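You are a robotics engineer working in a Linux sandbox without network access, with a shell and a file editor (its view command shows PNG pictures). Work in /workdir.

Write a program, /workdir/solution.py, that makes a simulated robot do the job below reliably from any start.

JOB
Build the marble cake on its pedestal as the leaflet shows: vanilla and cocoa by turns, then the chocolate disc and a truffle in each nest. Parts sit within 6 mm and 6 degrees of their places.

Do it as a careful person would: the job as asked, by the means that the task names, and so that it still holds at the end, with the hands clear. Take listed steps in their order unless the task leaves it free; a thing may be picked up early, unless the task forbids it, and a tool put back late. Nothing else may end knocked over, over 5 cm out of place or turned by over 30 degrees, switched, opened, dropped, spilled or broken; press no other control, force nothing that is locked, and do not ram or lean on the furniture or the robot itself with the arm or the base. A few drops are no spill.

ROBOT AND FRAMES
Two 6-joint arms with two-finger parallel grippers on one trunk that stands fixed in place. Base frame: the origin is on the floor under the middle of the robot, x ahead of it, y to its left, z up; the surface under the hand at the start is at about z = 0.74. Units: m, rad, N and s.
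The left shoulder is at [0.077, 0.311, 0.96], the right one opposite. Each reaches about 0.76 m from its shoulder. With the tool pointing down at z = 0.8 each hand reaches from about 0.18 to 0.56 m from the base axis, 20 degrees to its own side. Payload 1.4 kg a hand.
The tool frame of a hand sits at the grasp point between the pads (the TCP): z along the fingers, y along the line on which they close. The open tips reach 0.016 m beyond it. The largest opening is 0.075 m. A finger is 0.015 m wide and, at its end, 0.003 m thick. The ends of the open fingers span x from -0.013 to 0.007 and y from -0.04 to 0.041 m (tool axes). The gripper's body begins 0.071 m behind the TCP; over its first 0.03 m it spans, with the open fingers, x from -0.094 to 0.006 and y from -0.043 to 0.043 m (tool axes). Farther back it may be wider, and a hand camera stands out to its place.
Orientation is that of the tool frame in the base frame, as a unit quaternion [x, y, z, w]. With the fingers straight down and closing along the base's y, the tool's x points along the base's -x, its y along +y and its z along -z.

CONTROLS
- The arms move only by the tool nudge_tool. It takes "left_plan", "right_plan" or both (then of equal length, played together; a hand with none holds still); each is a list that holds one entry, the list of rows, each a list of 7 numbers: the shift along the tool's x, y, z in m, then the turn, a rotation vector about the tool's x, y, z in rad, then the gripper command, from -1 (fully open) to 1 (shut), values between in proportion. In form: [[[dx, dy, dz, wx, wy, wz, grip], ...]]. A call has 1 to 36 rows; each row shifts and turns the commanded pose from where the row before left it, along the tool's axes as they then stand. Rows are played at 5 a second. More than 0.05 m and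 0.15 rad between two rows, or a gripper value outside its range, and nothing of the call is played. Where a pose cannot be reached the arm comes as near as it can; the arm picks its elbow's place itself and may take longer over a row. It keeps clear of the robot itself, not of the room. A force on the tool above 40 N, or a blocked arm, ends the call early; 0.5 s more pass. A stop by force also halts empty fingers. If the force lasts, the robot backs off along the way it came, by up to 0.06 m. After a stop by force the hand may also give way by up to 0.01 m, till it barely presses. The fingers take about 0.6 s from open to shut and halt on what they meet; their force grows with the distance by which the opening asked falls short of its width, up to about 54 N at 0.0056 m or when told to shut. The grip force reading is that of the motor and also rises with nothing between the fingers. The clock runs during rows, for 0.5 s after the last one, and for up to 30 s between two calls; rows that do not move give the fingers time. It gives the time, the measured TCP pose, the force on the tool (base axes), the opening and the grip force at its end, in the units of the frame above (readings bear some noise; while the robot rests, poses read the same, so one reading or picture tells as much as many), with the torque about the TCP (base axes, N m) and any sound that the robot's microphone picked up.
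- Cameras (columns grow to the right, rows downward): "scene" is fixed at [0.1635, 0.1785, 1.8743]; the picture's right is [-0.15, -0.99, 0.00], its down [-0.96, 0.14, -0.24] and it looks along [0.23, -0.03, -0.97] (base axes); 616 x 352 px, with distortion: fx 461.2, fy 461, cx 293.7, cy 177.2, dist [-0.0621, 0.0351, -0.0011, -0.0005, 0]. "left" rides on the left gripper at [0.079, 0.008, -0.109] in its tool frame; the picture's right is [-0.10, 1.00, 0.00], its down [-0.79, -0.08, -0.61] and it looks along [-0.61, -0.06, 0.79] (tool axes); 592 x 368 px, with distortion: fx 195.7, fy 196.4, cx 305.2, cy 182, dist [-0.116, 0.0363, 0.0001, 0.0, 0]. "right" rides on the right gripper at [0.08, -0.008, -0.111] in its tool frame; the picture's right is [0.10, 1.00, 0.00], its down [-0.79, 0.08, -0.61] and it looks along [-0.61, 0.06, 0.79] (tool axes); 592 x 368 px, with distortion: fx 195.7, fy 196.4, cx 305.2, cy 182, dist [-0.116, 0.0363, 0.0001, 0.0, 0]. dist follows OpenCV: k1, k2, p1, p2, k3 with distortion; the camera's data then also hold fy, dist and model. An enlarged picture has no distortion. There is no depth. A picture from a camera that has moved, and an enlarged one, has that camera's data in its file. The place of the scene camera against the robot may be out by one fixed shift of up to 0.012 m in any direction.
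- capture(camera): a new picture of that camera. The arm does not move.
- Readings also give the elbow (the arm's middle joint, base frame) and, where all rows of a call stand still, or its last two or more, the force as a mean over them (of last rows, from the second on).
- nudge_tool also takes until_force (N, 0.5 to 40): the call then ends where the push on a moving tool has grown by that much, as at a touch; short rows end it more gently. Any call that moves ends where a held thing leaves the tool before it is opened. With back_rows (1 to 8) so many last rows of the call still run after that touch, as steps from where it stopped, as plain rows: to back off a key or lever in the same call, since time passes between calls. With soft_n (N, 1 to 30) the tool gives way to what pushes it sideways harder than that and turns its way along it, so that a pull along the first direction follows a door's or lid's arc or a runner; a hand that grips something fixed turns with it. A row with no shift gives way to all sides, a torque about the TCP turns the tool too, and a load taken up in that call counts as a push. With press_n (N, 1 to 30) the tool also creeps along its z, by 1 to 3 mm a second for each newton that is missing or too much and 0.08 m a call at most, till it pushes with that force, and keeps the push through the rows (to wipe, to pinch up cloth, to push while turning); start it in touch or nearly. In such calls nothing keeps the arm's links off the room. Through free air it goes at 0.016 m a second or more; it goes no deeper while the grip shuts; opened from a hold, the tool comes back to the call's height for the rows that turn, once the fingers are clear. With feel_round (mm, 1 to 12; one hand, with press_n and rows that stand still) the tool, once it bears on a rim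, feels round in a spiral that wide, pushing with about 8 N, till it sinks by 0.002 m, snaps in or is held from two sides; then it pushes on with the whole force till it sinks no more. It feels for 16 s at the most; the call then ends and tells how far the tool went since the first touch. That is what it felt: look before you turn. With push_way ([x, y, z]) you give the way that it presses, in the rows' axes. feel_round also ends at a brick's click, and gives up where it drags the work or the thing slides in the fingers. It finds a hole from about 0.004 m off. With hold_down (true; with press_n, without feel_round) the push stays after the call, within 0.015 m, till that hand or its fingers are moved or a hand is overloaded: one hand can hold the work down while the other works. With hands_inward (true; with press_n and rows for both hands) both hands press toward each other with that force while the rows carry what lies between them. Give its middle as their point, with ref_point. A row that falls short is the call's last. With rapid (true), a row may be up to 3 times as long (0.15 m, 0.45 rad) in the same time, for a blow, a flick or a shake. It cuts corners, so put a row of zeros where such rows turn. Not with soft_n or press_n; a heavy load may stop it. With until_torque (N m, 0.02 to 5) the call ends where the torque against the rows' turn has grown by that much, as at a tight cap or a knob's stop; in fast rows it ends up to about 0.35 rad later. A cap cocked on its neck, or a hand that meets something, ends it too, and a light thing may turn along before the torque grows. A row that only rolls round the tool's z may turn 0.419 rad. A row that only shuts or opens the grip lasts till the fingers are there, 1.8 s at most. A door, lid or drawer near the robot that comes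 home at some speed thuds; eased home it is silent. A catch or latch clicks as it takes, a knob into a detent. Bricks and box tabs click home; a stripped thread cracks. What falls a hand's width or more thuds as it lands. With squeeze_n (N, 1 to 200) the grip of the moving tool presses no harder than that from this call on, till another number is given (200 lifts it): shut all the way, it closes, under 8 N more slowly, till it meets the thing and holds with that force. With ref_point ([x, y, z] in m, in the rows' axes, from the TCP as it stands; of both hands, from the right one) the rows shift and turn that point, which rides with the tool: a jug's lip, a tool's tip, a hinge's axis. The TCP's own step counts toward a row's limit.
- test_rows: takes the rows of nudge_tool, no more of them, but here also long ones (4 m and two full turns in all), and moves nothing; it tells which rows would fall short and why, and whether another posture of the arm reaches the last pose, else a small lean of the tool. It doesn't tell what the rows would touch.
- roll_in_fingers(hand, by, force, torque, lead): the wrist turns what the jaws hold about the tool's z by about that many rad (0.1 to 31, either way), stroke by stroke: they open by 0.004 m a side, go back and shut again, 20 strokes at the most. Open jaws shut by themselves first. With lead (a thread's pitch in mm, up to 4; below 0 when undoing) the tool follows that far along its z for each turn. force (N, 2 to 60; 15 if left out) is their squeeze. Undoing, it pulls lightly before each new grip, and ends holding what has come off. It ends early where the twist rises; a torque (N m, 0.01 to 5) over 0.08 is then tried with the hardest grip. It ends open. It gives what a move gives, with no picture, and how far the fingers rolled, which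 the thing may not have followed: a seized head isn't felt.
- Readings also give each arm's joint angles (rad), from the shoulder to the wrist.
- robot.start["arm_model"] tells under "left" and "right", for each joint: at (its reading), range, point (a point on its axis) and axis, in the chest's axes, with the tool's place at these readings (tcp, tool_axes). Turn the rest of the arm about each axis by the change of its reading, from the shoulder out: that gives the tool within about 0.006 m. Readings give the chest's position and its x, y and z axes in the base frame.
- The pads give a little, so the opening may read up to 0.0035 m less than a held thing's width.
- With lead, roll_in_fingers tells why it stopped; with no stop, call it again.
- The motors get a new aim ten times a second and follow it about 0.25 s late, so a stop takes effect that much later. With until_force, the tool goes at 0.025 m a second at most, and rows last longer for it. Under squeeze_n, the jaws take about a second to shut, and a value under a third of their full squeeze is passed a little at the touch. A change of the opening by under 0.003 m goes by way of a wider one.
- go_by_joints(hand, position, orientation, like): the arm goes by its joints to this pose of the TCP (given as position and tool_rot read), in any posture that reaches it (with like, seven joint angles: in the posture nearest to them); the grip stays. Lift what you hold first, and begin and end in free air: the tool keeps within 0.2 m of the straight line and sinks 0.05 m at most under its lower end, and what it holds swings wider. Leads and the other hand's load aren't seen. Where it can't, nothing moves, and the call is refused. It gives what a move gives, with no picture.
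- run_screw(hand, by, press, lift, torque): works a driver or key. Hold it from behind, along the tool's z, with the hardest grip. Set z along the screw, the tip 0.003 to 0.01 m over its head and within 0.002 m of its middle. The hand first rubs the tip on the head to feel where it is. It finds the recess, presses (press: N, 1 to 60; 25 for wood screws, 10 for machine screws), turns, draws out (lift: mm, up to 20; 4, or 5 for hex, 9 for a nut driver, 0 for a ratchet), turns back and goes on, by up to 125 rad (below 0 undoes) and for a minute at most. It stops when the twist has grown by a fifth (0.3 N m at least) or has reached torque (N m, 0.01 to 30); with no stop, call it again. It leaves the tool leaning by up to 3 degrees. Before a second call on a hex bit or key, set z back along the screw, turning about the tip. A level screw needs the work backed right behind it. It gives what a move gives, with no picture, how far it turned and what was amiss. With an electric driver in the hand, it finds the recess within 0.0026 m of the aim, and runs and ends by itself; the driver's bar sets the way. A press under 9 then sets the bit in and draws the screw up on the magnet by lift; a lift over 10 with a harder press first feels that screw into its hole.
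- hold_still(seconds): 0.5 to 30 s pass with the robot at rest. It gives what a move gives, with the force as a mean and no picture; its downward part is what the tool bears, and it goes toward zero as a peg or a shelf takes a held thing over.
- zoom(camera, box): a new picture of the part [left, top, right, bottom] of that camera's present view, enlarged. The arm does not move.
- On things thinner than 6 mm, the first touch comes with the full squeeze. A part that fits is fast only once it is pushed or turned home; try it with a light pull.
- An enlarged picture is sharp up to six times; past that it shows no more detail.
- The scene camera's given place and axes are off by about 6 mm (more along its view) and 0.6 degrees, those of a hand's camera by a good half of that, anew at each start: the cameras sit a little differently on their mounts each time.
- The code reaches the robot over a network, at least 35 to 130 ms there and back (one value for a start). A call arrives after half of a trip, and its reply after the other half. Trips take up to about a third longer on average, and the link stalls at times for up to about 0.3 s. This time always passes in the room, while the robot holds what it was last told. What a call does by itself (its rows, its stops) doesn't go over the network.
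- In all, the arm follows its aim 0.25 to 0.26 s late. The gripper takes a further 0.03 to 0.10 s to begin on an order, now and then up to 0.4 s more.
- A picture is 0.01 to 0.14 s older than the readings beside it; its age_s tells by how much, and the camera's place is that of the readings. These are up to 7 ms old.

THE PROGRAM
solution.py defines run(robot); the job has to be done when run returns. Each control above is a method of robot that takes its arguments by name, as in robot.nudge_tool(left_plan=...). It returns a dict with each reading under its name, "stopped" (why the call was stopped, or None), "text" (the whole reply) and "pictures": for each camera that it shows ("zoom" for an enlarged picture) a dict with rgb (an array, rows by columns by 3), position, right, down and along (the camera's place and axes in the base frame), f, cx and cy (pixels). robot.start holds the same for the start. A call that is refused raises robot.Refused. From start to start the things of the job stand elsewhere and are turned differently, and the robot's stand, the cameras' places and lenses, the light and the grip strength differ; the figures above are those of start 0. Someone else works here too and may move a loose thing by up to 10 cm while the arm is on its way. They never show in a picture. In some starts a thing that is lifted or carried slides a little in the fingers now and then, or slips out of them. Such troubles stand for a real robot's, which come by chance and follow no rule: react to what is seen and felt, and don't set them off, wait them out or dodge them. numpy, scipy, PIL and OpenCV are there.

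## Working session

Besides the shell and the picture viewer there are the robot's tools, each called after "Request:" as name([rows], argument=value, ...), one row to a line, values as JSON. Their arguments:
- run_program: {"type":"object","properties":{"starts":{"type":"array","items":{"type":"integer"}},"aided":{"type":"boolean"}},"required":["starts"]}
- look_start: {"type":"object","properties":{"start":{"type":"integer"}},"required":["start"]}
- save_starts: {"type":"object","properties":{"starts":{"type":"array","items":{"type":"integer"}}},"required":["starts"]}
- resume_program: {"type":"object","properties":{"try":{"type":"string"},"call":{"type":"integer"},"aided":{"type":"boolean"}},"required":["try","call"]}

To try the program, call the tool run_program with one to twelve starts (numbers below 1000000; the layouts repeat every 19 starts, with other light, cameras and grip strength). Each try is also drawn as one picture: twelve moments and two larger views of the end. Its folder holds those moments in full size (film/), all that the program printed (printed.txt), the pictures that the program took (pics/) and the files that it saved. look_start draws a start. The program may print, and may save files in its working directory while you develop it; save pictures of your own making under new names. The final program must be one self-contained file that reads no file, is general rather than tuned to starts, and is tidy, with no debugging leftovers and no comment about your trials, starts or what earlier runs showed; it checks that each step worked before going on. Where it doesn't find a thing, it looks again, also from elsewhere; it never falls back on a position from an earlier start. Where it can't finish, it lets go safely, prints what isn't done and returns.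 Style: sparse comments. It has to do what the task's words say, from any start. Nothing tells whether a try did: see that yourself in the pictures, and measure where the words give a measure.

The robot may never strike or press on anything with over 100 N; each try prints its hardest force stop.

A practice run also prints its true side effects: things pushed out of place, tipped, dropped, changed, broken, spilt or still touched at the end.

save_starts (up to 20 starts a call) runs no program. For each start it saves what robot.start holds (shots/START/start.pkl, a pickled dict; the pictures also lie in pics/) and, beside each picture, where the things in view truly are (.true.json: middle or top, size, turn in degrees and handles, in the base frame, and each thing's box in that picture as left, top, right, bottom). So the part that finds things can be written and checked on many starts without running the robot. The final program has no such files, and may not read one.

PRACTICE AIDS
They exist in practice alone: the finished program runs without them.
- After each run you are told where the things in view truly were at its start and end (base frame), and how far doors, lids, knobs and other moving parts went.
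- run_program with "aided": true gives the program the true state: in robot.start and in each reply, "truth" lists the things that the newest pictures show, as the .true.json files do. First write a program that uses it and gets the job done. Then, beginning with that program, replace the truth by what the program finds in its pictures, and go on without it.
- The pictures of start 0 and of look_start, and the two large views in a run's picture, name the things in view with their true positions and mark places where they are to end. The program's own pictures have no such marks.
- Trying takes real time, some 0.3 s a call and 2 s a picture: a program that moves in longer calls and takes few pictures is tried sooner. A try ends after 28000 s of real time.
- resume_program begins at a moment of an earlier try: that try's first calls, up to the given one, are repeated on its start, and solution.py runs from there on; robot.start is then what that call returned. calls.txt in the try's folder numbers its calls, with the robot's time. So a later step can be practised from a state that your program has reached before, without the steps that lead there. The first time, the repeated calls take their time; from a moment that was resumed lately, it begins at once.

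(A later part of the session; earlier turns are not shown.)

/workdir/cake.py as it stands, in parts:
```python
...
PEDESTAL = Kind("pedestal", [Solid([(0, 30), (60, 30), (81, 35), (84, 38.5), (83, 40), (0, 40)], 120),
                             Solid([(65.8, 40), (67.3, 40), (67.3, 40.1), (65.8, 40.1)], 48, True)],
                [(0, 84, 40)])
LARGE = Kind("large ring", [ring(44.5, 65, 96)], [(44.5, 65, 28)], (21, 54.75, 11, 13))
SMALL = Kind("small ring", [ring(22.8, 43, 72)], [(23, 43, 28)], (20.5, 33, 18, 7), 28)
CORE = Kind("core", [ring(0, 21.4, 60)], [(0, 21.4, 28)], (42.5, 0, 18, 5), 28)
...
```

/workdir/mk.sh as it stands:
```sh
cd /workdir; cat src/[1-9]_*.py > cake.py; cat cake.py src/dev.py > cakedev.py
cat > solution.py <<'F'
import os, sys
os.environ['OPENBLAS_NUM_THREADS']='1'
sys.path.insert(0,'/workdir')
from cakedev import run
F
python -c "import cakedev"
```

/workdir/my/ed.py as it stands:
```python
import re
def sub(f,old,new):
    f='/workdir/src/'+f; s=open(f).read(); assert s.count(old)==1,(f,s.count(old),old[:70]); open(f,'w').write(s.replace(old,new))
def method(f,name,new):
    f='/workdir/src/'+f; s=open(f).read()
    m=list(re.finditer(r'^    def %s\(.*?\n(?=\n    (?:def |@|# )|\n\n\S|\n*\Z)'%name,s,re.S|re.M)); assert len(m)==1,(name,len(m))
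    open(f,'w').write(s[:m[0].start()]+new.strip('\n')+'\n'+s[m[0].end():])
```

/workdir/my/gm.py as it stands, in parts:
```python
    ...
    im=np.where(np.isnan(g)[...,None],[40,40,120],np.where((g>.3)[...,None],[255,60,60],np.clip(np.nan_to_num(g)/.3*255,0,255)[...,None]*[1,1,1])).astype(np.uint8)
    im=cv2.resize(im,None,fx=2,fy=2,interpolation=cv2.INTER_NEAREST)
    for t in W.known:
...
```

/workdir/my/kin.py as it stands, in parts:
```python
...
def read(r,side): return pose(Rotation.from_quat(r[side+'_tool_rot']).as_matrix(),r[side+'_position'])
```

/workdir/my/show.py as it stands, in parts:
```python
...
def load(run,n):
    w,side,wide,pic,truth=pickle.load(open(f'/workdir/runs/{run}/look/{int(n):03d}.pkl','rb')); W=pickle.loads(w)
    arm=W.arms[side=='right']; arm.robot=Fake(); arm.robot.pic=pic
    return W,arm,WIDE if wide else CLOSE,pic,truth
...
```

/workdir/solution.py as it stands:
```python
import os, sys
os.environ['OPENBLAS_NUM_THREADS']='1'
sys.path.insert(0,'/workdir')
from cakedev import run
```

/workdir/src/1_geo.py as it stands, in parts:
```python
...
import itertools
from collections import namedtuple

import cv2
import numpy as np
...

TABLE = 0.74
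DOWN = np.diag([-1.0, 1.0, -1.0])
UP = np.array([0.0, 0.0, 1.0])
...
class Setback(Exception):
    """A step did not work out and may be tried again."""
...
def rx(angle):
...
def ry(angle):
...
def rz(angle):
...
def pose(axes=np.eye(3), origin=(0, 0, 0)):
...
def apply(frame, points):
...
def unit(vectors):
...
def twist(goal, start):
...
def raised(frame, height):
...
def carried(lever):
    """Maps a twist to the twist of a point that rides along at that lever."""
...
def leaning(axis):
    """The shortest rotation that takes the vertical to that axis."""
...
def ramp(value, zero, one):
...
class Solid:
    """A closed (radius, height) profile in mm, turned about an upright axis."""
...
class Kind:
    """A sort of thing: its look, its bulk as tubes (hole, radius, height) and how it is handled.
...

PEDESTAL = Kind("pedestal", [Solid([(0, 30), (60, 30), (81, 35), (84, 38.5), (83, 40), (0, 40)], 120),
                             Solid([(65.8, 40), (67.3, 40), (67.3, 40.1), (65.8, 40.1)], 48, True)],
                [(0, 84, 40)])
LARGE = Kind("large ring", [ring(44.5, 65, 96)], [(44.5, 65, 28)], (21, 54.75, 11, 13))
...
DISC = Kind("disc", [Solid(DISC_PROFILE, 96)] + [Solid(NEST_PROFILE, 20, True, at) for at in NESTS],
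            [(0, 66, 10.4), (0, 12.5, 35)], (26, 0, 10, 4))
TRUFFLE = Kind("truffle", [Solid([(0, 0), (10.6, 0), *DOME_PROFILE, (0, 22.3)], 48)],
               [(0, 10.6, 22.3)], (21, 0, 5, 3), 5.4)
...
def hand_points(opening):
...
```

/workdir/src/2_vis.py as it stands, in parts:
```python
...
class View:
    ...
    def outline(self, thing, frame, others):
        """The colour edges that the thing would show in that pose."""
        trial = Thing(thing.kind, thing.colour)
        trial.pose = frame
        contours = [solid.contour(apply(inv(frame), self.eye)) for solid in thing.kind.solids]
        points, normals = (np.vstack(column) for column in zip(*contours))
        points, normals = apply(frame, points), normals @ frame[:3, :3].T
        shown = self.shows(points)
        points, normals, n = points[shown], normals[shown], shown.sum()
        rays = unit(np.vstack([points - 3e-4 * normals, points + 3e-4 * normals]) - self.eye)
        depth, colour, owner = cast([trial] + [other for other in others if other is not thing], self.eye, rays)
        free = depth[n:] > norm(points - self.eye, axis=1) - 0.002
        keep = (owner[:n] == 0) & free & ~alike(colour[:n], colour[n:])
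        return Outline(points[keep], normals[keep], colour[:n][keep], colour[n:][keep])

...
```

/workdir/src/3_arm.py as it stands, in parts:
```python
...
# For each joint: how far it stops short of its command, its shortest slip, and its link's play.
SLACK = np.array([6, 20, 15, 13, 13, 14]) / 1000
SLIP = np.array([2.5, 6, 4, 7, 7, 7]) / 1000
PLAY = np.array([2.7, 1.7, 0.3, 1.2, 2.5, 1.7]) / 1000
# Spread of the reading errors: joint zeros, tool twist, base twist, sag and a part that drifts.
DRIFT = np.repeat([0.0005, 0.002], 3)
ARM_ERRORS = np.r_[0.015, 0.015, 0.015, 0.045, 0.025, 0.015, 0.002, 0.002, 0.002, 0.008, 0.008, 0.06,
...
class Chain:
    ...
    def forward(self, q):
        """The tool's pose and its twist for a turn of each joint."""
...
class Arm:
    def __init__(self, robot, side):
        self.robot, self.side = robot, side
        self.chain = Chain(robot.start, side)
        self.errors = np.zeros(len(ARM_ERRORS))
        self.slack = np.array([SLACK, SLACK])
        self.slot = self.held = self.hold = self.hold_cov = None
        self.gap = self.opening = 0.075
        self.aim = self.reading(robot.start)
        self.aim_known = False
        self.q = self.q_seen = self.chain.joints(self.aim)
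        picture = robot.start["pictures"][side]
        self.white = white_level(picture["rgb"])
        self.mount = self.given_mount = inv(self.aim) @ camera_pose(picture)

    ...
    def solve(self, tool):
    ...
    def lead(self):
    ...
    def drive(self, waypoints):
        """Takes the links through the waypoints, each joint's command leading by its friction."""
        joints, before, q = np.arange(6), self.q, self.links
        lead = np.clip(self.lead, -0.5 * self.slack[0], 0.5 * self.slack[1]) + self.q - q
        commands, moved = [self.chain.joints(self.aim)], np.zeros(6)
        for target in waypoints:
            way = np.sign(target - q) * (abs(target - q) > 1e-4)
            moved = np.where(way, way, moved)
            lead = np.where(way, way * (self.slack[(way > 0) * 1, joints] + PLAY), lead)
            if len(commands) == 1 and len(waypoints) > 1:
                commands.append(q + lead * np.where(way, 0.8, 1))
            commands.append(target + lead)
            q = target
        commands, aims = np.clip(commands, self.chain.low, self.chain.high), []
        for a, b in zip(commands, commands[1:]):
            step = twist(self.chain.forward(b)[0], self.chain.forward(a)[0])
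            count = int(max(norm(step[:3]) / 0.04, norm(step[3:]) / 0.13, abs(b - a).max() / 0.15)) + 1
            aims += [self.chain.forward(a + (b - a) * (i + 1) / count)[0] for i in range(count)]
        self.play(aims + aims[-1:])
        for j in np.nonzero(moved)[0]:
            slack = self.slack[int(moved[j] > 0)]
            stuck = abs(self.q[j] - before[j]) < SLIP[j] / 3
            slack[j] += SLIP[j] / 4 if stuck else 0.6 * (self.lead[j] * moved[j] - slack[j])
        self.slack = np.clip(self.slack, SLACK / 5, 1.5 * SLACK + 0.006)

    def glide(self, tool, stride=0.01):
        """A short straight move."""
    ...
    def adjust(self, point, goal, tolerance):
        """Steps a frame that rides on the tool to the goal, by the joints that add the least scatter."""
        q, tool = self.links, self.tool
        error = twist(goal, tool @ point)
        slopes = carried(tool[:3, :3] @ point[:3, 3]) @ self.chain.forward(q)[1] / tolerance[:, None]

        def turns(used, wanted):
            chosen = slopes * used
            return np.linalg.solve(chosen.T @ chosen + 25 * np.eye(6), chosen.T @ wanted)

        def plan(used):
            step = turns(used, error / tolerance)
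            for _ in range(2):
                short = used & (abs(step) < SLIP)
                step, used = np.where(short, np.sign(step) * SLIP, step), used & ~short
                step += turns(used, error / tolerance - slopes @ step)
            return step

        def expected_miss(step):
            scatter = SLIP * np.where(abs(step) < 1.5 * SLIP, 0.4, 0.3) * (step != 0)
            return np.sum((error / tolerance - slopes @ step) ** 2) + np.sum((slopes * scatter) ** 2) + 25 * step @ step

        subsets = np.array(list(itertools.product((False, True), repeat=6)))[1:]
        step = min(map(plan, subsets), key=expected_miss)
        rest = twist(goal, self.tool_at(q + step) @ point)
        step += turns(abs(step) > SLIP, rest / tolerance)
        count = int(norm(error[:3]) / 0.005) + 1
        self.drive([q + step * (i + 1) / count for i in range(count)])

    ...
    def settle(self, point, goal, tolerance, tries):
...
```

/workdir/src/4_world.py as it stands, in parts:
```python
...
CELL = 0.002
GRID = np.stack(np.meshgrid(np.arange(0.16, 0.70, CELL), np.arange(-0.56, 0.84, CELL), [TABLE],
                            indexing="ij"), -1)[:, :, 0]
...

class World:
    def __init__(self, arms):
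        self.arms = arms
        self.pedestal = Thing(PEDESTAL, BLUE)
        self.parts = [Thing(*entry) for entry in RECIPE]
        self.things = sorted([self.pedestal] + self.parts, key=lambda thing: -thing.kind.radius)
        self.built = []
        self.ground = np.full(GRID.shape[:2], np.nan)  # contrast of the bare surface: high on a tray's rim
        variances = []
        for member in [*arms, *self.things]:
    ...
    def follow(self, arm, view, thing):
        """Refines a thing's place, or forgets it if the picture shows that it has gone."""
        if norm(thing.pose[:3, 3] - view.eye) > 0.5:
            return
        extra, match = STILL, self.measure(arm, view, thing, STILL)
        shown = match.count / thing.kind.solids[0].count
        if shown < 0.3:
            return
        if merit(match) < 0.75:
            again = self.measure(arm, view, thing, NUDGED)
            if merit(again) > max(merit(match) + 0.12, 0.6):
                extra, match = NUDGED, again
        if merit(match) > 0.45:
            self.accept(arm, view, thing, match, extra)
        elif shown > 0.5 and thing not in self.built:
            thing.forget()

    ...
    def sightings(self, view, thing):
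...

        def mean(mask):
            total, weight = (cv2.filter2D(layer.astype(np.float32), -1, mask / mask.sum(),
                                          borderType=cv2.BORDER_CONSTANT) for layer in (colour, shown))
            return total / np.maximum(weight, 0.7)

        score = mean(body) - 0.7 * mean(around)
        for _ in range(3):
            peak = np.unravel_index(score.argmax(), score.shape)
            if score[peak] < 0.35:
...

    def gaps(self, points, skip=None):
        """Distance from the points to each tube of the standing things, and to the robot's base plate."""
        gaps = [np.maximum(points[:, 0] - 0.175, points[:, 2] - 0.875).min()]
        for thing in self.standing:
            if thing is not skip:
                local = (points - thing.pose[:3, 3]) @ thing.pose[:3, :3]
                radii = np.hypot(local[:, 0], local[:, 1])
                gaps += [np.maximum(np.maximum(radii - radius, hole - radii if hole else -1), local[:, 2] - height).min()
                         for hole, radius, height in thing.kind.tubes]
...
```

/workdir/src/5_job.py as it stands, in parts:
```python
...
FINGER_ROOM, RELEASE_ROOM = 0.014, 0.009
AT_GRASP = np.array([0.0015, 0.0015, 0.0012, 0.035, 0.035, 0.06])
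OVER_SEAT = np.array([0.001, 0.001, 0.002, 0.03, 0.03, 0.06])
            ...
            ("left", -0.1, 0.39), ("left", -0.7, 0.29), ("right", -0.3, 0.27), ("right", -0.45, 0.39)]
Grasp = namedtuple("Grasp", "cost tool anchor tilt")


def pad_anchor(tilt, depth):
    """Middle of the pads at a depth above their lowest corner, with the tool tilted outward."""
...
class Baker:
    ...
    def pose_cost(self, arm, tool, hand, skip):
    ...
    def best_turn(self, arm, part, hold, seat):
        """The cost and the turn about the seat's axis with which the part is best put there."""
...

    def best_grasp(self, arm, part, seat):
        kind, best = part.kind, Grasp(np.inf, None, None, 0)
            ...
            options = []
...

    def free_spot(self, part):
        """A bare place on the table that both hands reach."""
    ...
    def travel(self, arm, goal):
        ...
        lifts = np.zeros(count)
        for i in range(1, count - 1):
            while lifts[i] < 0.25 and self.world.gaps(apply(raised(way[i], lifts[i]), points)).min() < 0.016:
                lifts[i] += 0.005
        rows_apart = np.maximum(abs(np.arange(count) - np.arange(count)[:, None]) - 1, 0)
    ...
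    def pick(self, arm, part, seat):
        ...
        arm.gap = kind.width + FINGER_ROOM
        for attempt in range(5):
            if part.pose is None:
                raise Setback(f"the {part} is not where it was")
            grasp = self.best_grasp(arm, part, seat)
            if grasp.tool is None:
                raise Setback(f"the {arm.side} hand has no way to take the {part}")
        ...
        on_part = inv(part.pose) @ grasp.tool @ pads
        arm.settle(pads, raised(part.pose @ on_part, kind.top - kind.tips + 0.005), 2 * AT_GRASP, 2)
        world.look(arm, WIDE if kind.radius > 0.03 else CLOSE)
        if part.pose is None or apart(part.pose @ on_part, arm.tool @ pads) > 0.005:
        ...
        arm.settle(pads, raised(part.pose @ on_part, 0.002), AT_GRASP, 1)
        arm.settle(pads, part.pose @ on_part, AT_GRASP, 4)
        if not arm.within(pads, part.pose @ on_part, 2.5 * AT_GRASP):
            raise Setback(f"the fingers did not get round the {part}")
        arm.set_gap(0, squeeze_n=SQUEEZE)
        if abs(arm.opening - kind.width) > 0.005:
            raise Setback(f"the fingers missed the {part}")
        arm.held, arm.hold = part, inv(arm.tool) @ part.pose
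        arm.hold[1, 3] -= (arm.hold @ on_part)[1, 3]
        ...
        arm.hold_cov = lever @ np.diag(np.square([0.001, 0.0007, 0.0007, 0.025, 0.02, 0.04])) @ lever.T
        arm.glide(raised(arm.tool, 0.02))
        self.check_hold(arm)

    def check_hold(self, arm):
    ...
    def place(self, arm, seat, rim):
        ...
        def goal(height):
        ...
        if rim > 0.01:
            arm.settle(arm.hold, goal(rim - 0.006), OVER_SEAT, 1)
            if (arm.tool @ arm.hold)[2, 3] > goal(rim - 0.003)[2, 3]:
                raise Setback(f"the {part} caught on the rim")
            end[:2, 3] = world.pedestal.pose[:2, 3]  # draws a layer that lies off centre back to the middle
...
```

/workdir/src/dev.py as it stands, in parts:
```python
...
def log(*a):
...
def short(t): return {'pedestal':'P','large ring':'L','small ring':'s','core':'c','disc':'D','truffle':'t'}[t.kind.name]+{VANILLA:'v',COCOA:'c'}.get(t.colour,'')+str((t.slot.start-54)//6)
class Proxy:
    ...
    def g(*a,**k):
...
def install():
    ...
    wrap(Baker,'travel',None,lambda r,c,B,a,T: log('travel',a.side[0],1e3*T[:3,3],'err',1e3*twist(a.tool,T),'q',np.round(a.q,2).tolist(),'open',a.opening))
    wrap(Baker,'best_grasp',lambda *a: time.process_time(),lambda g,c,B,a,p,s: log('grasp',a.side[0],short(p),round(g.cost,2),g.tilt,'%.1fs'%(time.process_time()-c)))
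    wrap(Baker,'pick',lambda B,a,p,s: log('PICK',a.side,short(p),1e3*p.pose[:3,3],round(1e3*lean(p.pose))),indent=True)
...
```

View /workdir/my/a.png

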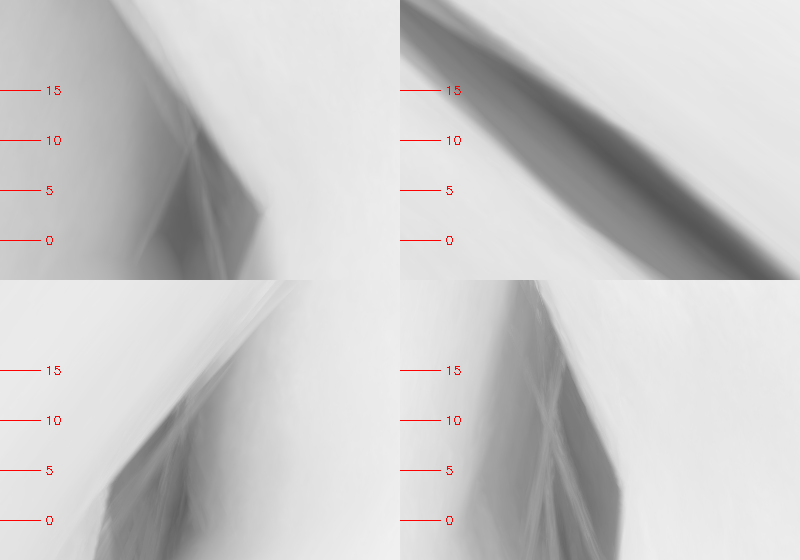

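```bash
cd /workdir; cat > /tmp/e.py <<'E'
import sys; sys.path.insert(0,'/workdir/my')
from ed import *
sub('1_geo.py','''PEDESTAL = Kind("pedestal", [Solid([(0, 30), (60, 30), (81, 35), (84, 38.5), (83, 40), (0, 40)], 120),
''','''PEDESTAL = Kind("pedestal", [Solid([(0, 30), (60, 30), (81, 35), (84, 38.5), (83, 40), (0, 40)], 120),
                             Solid([(0, 0), (55.5, 0), (55.5, 5), (30, 20), (30, 30), (0, 30)], 4),
''')
# scatter model
sub('3_arm.py','''PLAY = np.array([2.7, 1.7, 0.3, 1.2, 2.5, 1.7]) / 1000
''','''PLAY = np.array([2.7, 1.7, 0.3, 1.2, 2.5, 1.7]) / 1000
AIM_SCATTER = 0.0009
''')
sub('3_arm.py','-0.5 * self.slack[0], 0.5 * self.slack[1]','-0.3 * self.slack[0], 0.3 * self.slack[1]')
sub('3_arm.py','''            slack = self.slack[int(moved[j] > 0)]
            stuck = abs(self.q[j] - before[j]) < SLIP[j] / 3
            slack[j] += SLIP[j] / 4 if stuck else 0.6 * (self.lead[j] * moved[j] - slack[j])
''','''            case = int(moved[j] > 0), j
            self.lessons[case] += 1
            surplus = np.clip(self.lead[j] * moved[j] - self.slack[case], -0.015, 0.015)
            stuck = abs(self.q[j] - before[j]) < SLIP[j] / 3
            self.slack[case] += SLIP[j] / 6 if stuck else surplus / min(self.lessons[case], 5)
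''')
sub('3_arm.py','''        self.slack = np.array([SLACK, SLACK])
''','''        self.slack, self.lessons = np.array([SLACK, SLACK]), np.ones((2, 6))
''')
sub('3_arm.py','SLACK = np.array([6, 20, 15, 13, 13, 14])','SLACK = np.array([6, 22, 15, 14, 12, 14])')
sub('3_arm.py','''        slopes = carried(tool[:3, :3] @ point[:3, 3]) @ self.chain.forward(q)[1] / tolerance[:, None]
''','''        jacobian = self.chain.forward(q)[1]
        slopes = carried(tool[:3, :3] @ point[:3, 3]) @ jacobian / tolerance[:, None]
        scatter = np.c_[AIM_SCATTER * inv(jacobian)[:, :3], np.diag(0.35 * SLIP)]
''')
sub('3_arm.py','''            scatter = SLIP * np.where(abs(step) < 1.5 * SLIP, 0.4, 0.3) * (step != 0)
            return np.sum((error / tolerance - slopes @ step) ** 2) + np.sum((slopes * scatter) ** 2) + 25 * step @ step
''','''            miss = np.c_[error / tolerance - slopes @ step, (slopes * (step != 0)) @ scatter]
            return np.sum(miss ** 2) + 25 * step @ step
''')
method('5_job.py','best_grasp','''
    def best_grasp(self, arm, part, seat, near=None):
        """The best way to take the part to that seat, preferring a tool pose like the one given."""
        kind, best = part.kind, Grasp(np.inf, None, None, 0)
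        opening = kind.width + FINGER_ROOM
        hand = hand_points(opening)
        swept = [(x, sign * y, 0.016) for x in (-0.008, -0.001, 0.006) for sign in (-1, 1)
                 for y in np.linspace(kind.width / 2, opening / 2 + 0.003, 4)]
        from_rim = CELL * cv2.distanceTransform(1 - (self.world.ground > 0.3).astype(np.uint8), cv2.DIST_L2, 3)
        x, y, _ = part.pose[:3, 3] - arm.chain.base

        def option(tilt, slant, side, roll):
            axes = leaning(part.pose[:3, 2]) @ rz(np.arctan2(y, x) + roll) @ rx(-slant * np.sign(roll)) @ ry(-tilt) @ DOWN
            pinch = apply(part.pose, UP * (kind.tips + kind.depth + slant * kind.radius)) + side * axes[:, 1]
            anchor = pad_anchor(tilt, kind.depth)
            tool = pose(axes, pinch - axes @ anchor)
            tips = apply(tool, swept)
            cells = np.clip((tips - GRID[0, 0])[:, :2] / CELL + 0.5, 0, np.array(from_rim.shape) - 1).astype(int)
            on_rim = ramp(from_rim[tuple(cells.T)], 0.006, 0) * ramp(tips[:, 2] - TABLE, 0.018, TRAY_RIM)
            cost = 8 * ((tilt - 0.1) ** 2 + slant ** 2) + on_rim.max() + 15 * on_rim.mean()
            cost += 0 if near is None else ramp(norm(twist(tool, near) / np.repeat([0.03, 0.3], 3)), 0, 1)
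            return Grasp(cost + self.pose_cost(arm, tool, hand, part), tool, anchor, tilt)

        for tilt, slant, side in itertools.product((0.1, 0.0, 0.2, 0.3, 0.4, 0.5, 0.6, 0.7, 0.8),
                                                   (0, 0.15, 0.3) if kind is TRUFFLE else (0,),
                                                   {-kind.off_axis, kind.off_axis}):
            if 8 * ((tilt - 0.1) ** 2 + slant ** 2) > best.cost:
                continue
            options = sorted((option(tilt, slant, side, roll) for roll in np.arange(-1.75, 1.8, 0.25)), key=COST)
            for grasp in options[:4 if kind is DISC else 1]:
                if grasp.cost < best.cost:
                    cost = grasp.cost + self.best_turn(arm, part, inv(grasp.tool) @ part.pose, seat)[0]
                    best = min(best, grasp._replace(cost=cost), key=COST)
        return best
''')
sub('5_job.py','''Grasp = namedtuple("Grasp", "cost tool anchor tilt")
''','''Grasp = namedtuple("Grasp", "cost tool anchor tilt")
COST = attrgetter("cost")
''')
sub('1_geo.py','from collections import namedtuple\n','from collections import namedtuple\nfrom operator import attrgetter\n')
sub('1_geo.py','TABLE = 0.74\n','TABLE, TRAY_RIM = 0.74, 0.011\n')
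sub('5_job.py','''        for attempt in range(5):
            if part.pose is None:
                raise Setback(f"the {part} is not where it was")
            grasp = self.best_grasp(arm, part, seat)
''','''        grasp = None
        for attempt in range(5):
            if part.pose is None:
                raise Setback(f"the {part} is not where it was")
            grasp = self.best_grasp(arm, part, seat, grasp and grasp.tool)
''')
sub('5_job.py','''        arm.settle(pads, raised(part.pose @ on_part, kind.top - kind.tips + 0.005), 2 * AT_GRASP, 2)
''','''        arm.settle(pads, raised(part.pose @ on_part, kind.top - kind.tips + 0.005), 2 * AT_GRASP, 4)
''')
sub('5_job.py','''        arm.settle(pads, part.pose @ on_part, AT_GRASP, 4)
''','''        arm.settle(pads, part.pose @ on_part, AT_GRASP, 7)
''')
sub('5_job.py','''        if abs(arm.opening - kind.width) > 0.005:
            raise Setback(f"the fingers missed the {part}")
''','''        if not -0.005 < arm.opening - kind.width < 0.0015:
            raise Setback(f"the fingers missed the {part} or took more than it")
''')
sub('5_job.py','''        arm.glide(raised(arm.tool, 0.02))
        self.check_hold(arm)
''','''        lifted = raised(arm.tool, 0.025)
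        arm.glide(lifted)
        self.check_hold(arm)
''')
sub('5_job.py','''        for i in range(1, count - 1):
''','''        for i in range(1, count - 1):
            lifts[i] = max(TABLE + TRAY_RIM + 0.012 - apply(way[i], points)[:, 2].min(), 0)
''')
sub('5_job.py','''            arm.settle(arm.hold, goal(rim - 0.006), OVER_SEAT, 1)
            if (arm.tool @ arm.hold)[2, 3] > goal(rim - 0.003)[2, 3]:
''','''            arm.settle(arm.hold, goal(rim - 0.008), OVER_SEAT, 1)
            if (arm.tool @ arm.hold)[2, 3] > goal(rim - 0.003)[2, 3]:
''')
sub('4_world.py','''        elif shown > 0.5 and thing not in self.built:
''','''        elif shown > 0.5 and thing not in self.built and not (thing is self.pedestal and self.built):
''')
sub('dev.py','lambda g,c,B,a,p,s: log(','lambda g,c,B,a,p,s,*k: log(')
E
python /tmp/e.py && sh mk.sh && python my/show.py 008_start20 23 102 008_start29 23 008_start23 555 && python - <<'E'
import sys,glob; sys.path[:0]=['/workdir/my']
from show import *
W,arm,box,pic,truth=load('008_start23',532); B=Baker.__new__(Baker); B.world=W; B.left,B.right=W.arms
p=[t for t in W.things if short(t)=='t15'][0]; t=time.time(); g=B.best_grasp(arm,p,B.free_spot(p)); print(g.cost,g.tilt,100*g.tool,100*arm.solve(g.tool),time.time()-t)
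for n in (545,555,559): print([t for t in load('008_start23',n)[4] if 'truffle' in t['name']])
E
grep -h "gap 0 " runs/00[678]*/log.txt | awk '{print $5}' | sort | uniq -c | awk '{printf "%s:%s ",$2,$1}'
```

```text
008_start20 23 P0:0.51/0.51/68 P0*:0.31/0.31/70 sc5:1.00/0.99/144 sc7:1.00/0.99/43 cv8:1.00/0.99/84 cc9:1.00/1.00/82 cv10:0.98/0.97/82 t12:1.00/1.00/80 t13:1.00/1.00/80 t14:1.00/1.00/80 t15:1.00/1.00/27
008_start20 102 P0:0.20/0.20/61 P0*:0.36/0.36/59 D1:1.00/1.00/49 Lv2:1.00/1.00/34 Lc3:0.99/0.99/177 Lv4:1.00/1.00/29
008_start29 23 P0:0.37/0.37/81 P0*:0.35/0.35/79 sc5:1.00/0.99/142 sv6:0.92/0.92/168 sc7:0.99/0.99/76 cv8:1.00/1.00/82 cv10:1.00/1.00/82 t11:1.00/1.00/80 P0:0.24/0.24/95 cc9:1.00/0.99/82 t13:0.96/0.96/80 t14:1.00/1.00/80 t15:1.00/1.00/56
008_start23 555 t15:0.82/0.81/72
4.116059543962455 0.4 [[-10.9  99.3   4.6  57.6]
 [ 91.5  11.8 -38.7 -27.2]
 [-39.   -0.  -92.1  76.2]
 [  0.    0.    0.  100. ]] [  10.1  119.7   56.6 -180.3  -41.  -161. ] 0.2385404109954834
[{'name': 'pink truffle', 'centre': [0.427, 0.312, 0.881], 'size': [0.022, 0.022, 0.022], 'yaw': -91.0, 'tilt': 0, 'foot_top_z': [0.87, 0.892]}, {'name': 'pink truffle', 'centre': [0.376, 0.325, 0.881], 'size': [0.022, 0.022, 0.022], 'yaw': -108.0, 'tilt': 0, 'foot_top_z': [0.87, 0.892]}, {'name': 'pink truffle', 'centre': [0.432, 0.257, 0.881], 'size': [0.022, 0.022, 0.022], 'yaw': -62.0, 'tilt': 0, 'foot_top_z': [0.87, 0.892]}, {'name': 'pink truffle', 'centre': [0.348, 0.279, 0.881], 'size': [0.022, 0.022, 0.022], 'yaw': -121.0, 'tilt': 0, 'foot_top_z': [0.87, 0.892]}, {'name': 'pink truffle', 'centre': [0.328, -0.124, 0.75], 'size': [0.022, 0.022, 0.022], 'yaw': -5.0, 'tilt': 95, 'foot_top_z': [0.736, 0.764]}]
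[{'name': 'pink truffle', 'centre': [0.427, 0.312, 0.881], 'size': [0.022, 0.022, 0.022], 'yaw': -91.0, 'tilt': 0, 'foot_top_z': [0.87, 0.892]}, {'name': 'pink truffle', 'centre': [0.376, 0.325, 0.881], 'size': [0.022, 0.022, 0.022], 'yaw': -108.0, 'tilt': 0, 'foot_top_z': [0.87, 0.892]}, {'name': 'pink truffle', 'centre': [0.432, 0.257, 0.881], 'size': [0.022, 0.022, 0.022], 'yaw': -62.0, 'tilt': 0, 'foot_top_z': [0.87, 0.892]}, {'name': 'pink truffle', 'centre': [0.348, 0.279, 0.881], 'size': [0.022, 0.022, 0.022], 'yaw': -121.0, 'tilt': 0, 'foot_top_z': [0.87, 0.892]}, {'name': 'pink truffle', 'centre': [0.328, -0.124, 0.75], 'size': [0.022, 0.022, 0.022], 'yaw': -5.0, 'tilt': 95, 'foot_top_z': [0.736, 0.764]}]
[{'name': 'pink truffle', 'centre': [0.427, 0.312, 0.881], 'size': [0.022, 0.022, 0.022], 'yaw': -91.0, 'tilt': 0, 'foot_top_z': [0.87, 0.892]}, {'name': 'pink truffle', 'centre': [0.376, 0.325, 0.881], 'size': [0.022, 0.022, 0.022], 'yaw': -108.0, 'tilt': 0, 'foot_top_z': [0.87, 0.892]}, {'name': 'pink truffle', 'centre': [0.432, 0.257, 0.881], 'size': [0.022, 0.022, 0.022], 'yaw': -62.0, 'tilt': 0, 'foot_top_z': [0.87, 0.892]}, {'name': 'pink truffle', 'centre': [0.348, 0.279, 0.881], 'size': [0.022, 0.022, 0.022], 'yaw': -121.0, 'tilt': 0, 'foot_top_z': [0.87, 0.892]}, {'name': 'pink truffle', 'centre': [0.328, -0.124, 0.75], 'size': [0.022, 0.022, 0.022], 'yaw': -5.0, 'tilt': 95, 'foot_top_z': [0.736, 0.764]}]
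0.0178:1 0.0191:1 0.0193:1 0.0195:7 0.0196:4 0.0197:5 0.0198:2 0.0199:4 0.02:11 0.0201:3 0.0202:3 0.0203:3 0.0204:1 0.0205:1 0.0206:3 0.0208:2 0.0209:5 0.021:7 0.0211:6 0.0212:5 0.0213:4 0.0214:4 0.0215:1 0.0216:2 0.0217:1 0.0235:1 0.0258:1 0.026:1 0.0262:2 0.0265:1 0.0267:1 0.0413:1 0.0417:5 0.0418:5 0.0419:5 0.042:6 0.0421:10 0.0422:4 0.0423:1 
```

View /workdir/my/a.png

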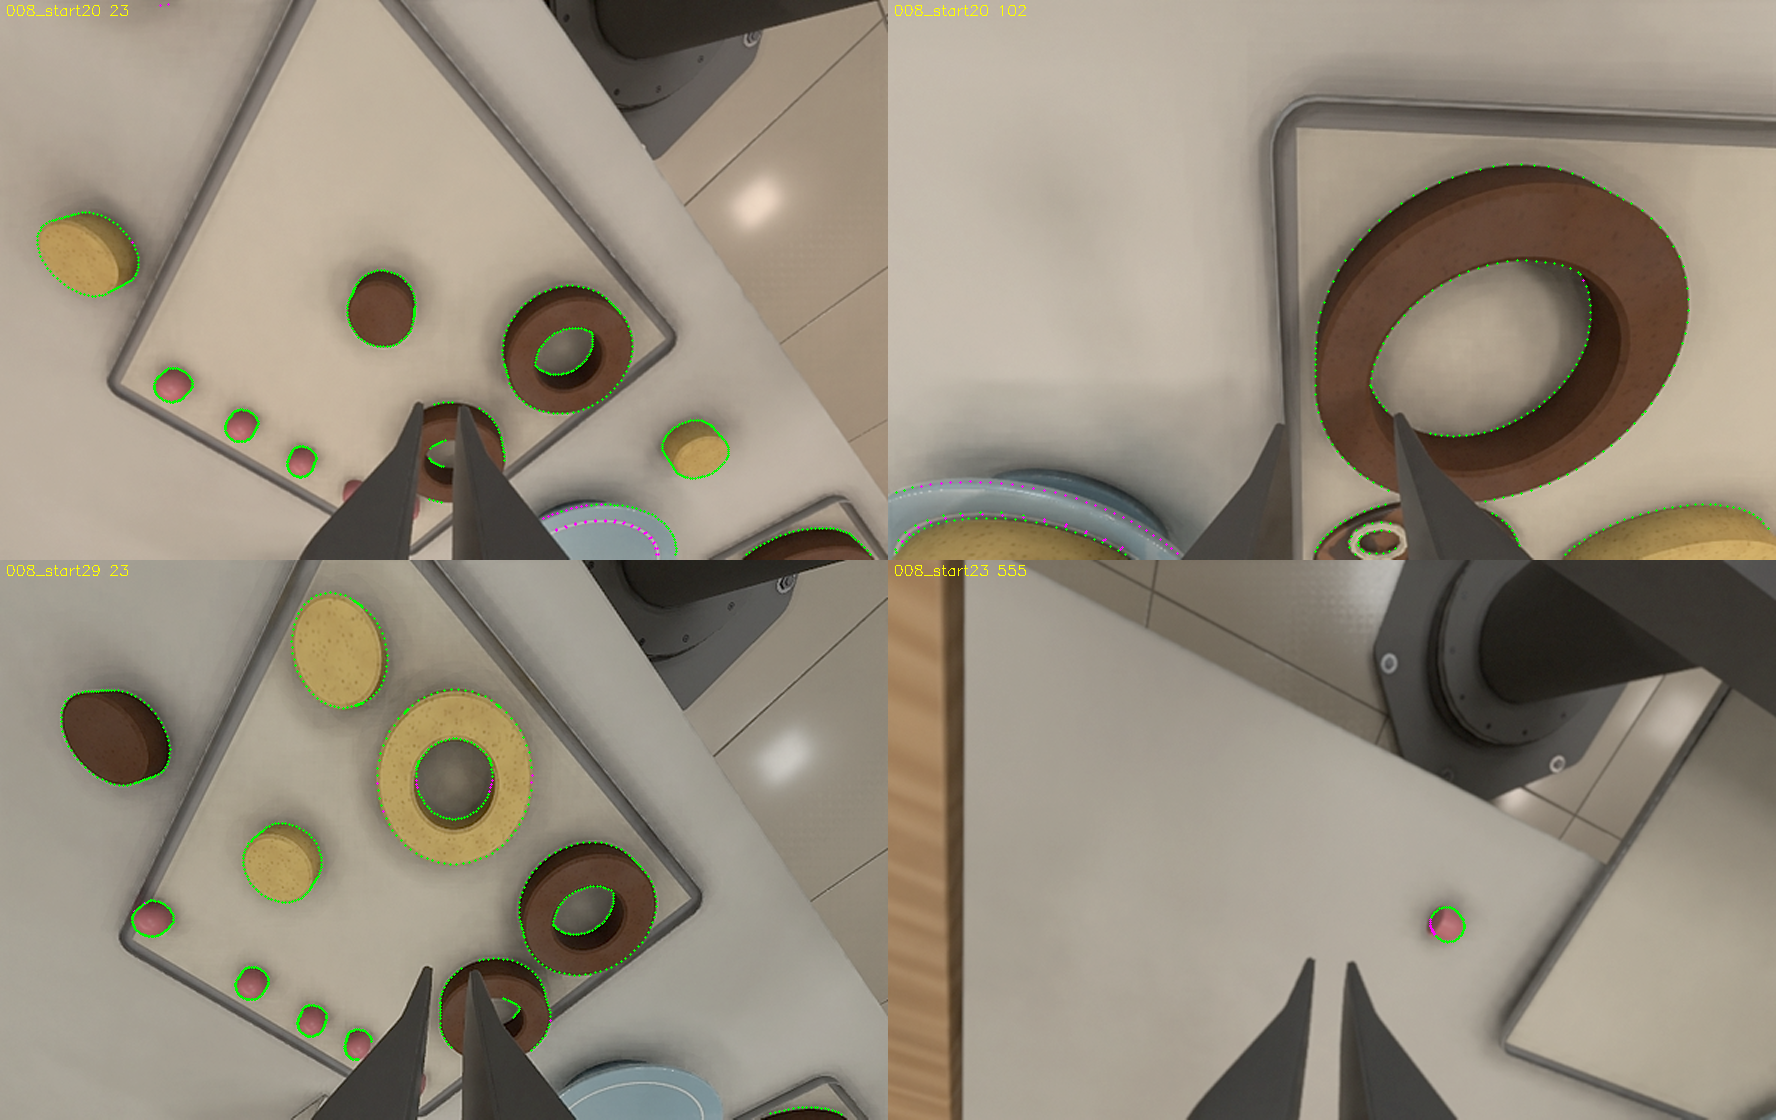

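```bash
cd /workdir; cat > /tmp/e.py <<'E'
import sys; sys.path.insert(0,'/workdir/my')
from ed import *
sub('2_vis.py','''        rays = unit(np.vstack([points - 3e-4 * normals, points + 3e-4 * normals]) - self.eye)
''','''        distance = norm(points - self.eye, axis=1)
        probe = np.maximum(3e-4, 1.5 * distance / self.focal)
        rays = unit(np.vstack([points - probe[:, None] * normals, points + probe[:, None] * normals]) - self.eye)
''')
sub('2_vis.py','free = depth[n:] > norm(points - self.eye, axis=1) - 0.002','free = depth[n:] > distance - 0.0015 - 2 * probe')
sub('4_world.py','''    def gaps(self''','''    def rim_distances(self):
        """For each cell of the table, how far it is from a straight band of contrast: a tray's rim."""
        rim = np.zeros(self.ground.shape, bool)
        for angle in np.arange(12) * np.pi / 12:
            end = np.round(18 * rz(angle)[0, :2]).astype(int)
            line = cv2.line(np.zeros((37, 37)), 18 - end, 18 + end, 1)
            rim |= local_mean(self.ground > 0.3, np.isfinite(self.ground), line, 0.45) > 0.75
        return CELL * cv2.distanceTransform((~rim).astype(np.uint8), cv2.DIST_L2, 3)

    def gaps(self''')
sub('4_world.py','''class World:
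''','''def local_mean(values, seen, mask, least_seen):
    """Round each cell, the mean of the values that were seen under the mask."""
    total, share = (cv2.filter2D(layer.astype(np.float32), -1, mask / mask.sum(), borderType=cv2.BORDER_CONSTANT)
                    for layer in (values * seen, seen))
    return total / np.maximum(share, least_seen)


class World:
''')
sub('4_world.py','''
        def mean(mask):
            total, weight = (cv2.filter2D(layer.astype(np.float32), -1, mask / mask.sum(),
                                          borderType=cv2.BORDER_CONSTANT) for layer in (colour, shown))
            return total / np.maximum(weight, 0.7)

        score = mean(body) - 0.7 * mean(around)
''','''        score = local_mean(colour, shown, body, 0.7) - 0.7 * local_mean(colour, shown, around, 0.7)
''')
sub('5_job.py','from_rim = CELL * cv2.distanceTransform(1 - (self.world.ground > 0.3).astype(np.uint8), cv2.DIST_L2, 3)','from_rim = self.world.rim_distances()')
s=open('/workdir/my/show.py').read()
s=s.replace("    arm=W.arms[side","    for t in W.things: t.kind={k.name:k for k in (PEDESTAL,LARGE,SMALL,CORE,DISC,TRUFFLE)}[t.kind.name]\n    arm=W.arms[side"); open('/workdir/my/show.py','w').write(s)
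s=open('/workdir/my/gm.py').read()
s=s.replace("    im=cv2.resize","    im[W.rim_distances()==0]=[255,255,0]\n    im=cv2.resize"); open('/workdir/my/gm.py','w').write(s)
E
python /tmp/e.py && sh mk.sh && python my/show.py 008_start20 23 102 008_start29 23 008_start40 304 | cut -c1-100; python my/gm.py 008_start23 529 008_start34 196; python - <<'E'
import sys,glob; sys.path[:0]=['/workdir/my']
from show import *
W,arm,box,pic,truth=load('008_start23',532); B=Baker.__new__(Baker); B.world=W; B.left,B.right=W.arms
p=[t for t in W.things if short(t)=='t15'][0]; t=time.time(); g=B.best_grasp(arm,p,B.free_spot(p)); print(g.cost,g.tilt,100*arm.solve(g.tool),time.time()-t)
W,arm,box,pic,truth=load('008_start34',305); B.world=W; B.left,B.right=W.arms
for p in W.known:
  if p.kind is TRUFFLE:
    for arm in W.arms:
      t=time.time(); g=B.best_grasp(arm,p,B.free_spot(p)); print(arm.side,round(g.cost,2),g.tilt,g.tool is not None and 100*arm.solve(g.tool),round(time.time()-t,2))
E
```

```text
008_start20 23 P0:1.00/1.00/27 sc5:1.00/1.00/152 sc7:1.00/1.00/44 cv8:1.00/0.99/84 cc9:1.00/1.00/82 
008_start20 102 P0:0.65/0.65/26 D1:1.00/1.00/49 Lv2:1.00/1.00/34 Lc3:0.99/0.99/179 Lv4:1.00/1.00/29
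008_start29 23 P0:0.93/0.93/28 sc5:0.99/0.98/150 sv6:0.92/0.92/168 sc7:0.99/0.99/78 cv8:1.00/1.00/82
008_start40 304 P0:0.73/0.73/41 P0*:0.80/0.80/41 Lv2:1.00/1.00/25 Lc3:0.50/0.50/14 t11:1.00/0.99/80 
1.9089855690089745 0.4 [   9.9  111.4   73.1 -198.7  -39.4 -134. ] 0.7564222812652588
left 0.92 0.4 [ -45.6  113.8   68.6 -227.6   -1.5    8.3] 0.63
right 2.5 0.6 [  62.9  119.2   64.5 -247.1   -1.    31.2] 0.66
left inf 0 False 0.68
right 0.36 0.3 [  26.   108.3   78.1 -217.1   -9.   -20.5] 0.49
left 3.39 0.6 [ -65.1  118.    69.  -257.4   11.3  -23.8] 0.66
right 1.53 0.3 [  41.2  112.6   72.6 -228.    -9.3  -94.7] 0.62
left 4.74 0.8 [ -68.9  124.9   63.  -274.1    6.2   36.8] 0.71
right 0.7 0.3 [  37.3  111.4   72.5 -219.1   -1.7   52.1] 0.57
left 1.53 0.5 [ -56.9  112.7   73.8 -243.9    0.7  -18.2] 0.71
right 1.63 0.5 [  53.8  112.8   73.7 -239.2    9.2   54.2] 0.7
```

View /workdir/my/a.png

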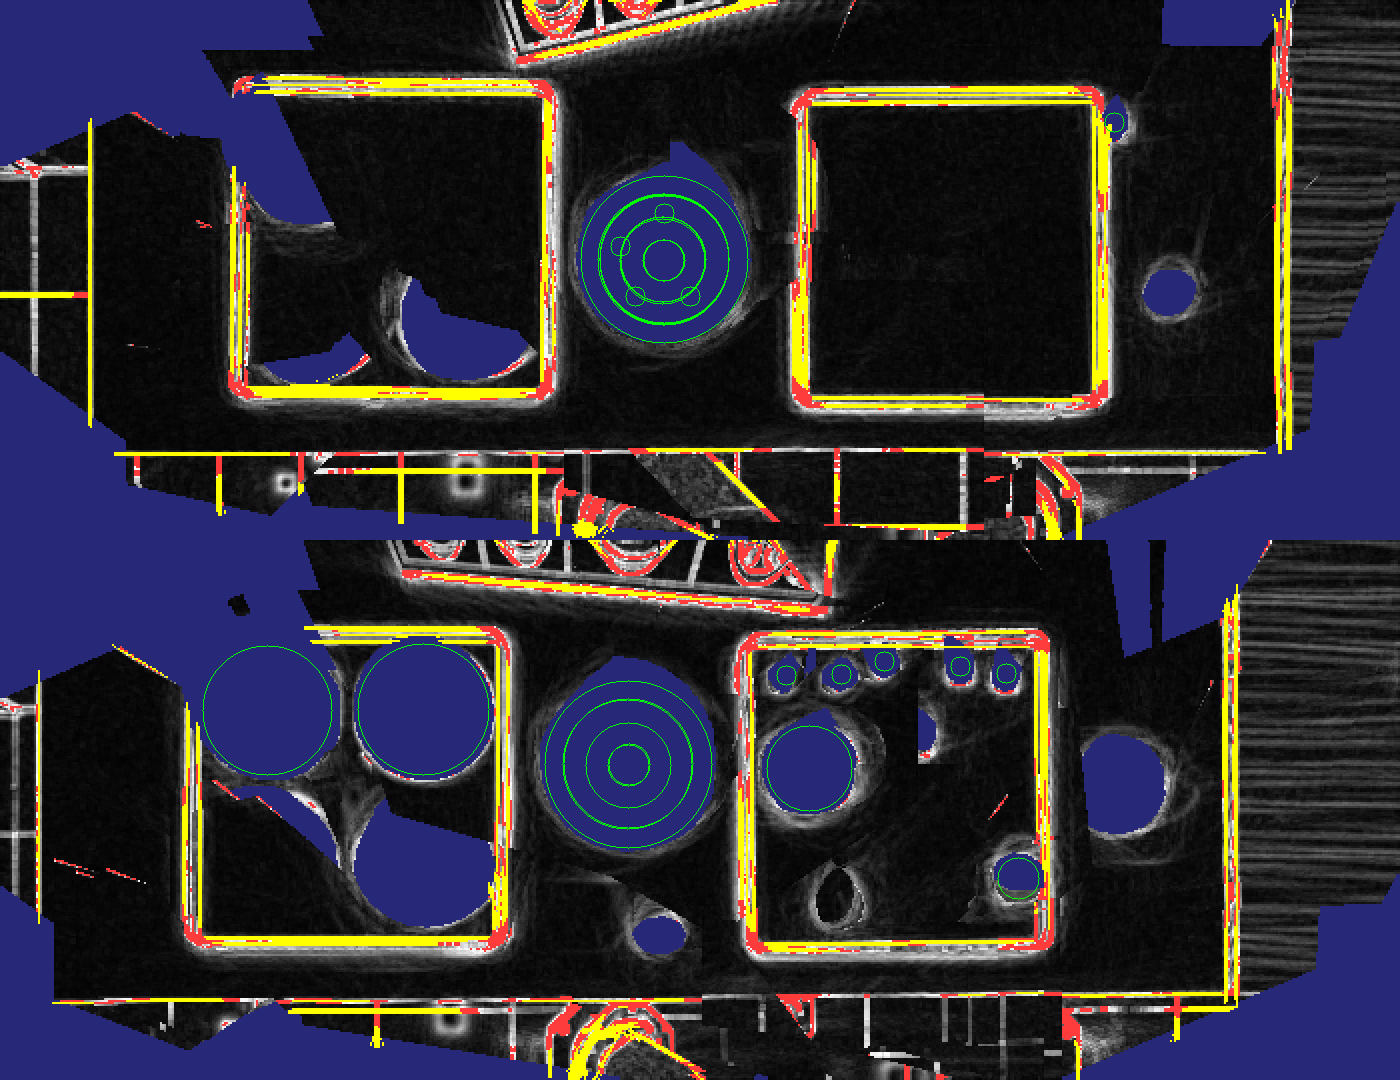

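```bash
cd /workdir; cat > /tmp/e.py <<'E'
import sys; sys.path.insert(0,'/workdir/my')
from ed import *
sub('4_world.py','''            line = cv2.line(np.zeros((37, 37)), 18 - end, 18 + end, 1)
            rim |= local_mean(self.ground > 0.3, np.isfinite(self.ground), line, 0.45) > 0.75
''','''            line = cv2.line(np.zeros((37, 37), np.uint8), 18 - end, 18 + end, 1)
            band = local_mean(self.ground > 0.3, np.isfinite(self.ground), line, 0.45) > 0.75
            rim |= (cv2.dilate(band.astype(np.uint8), line[7:-7, 7:-7]) > 0) & ~(self.ground < 0.25)
''')
E
python /tmp/e.py && sh mk.sh && python my/gm.py 008_start23 529
```

```text
(no output)
```

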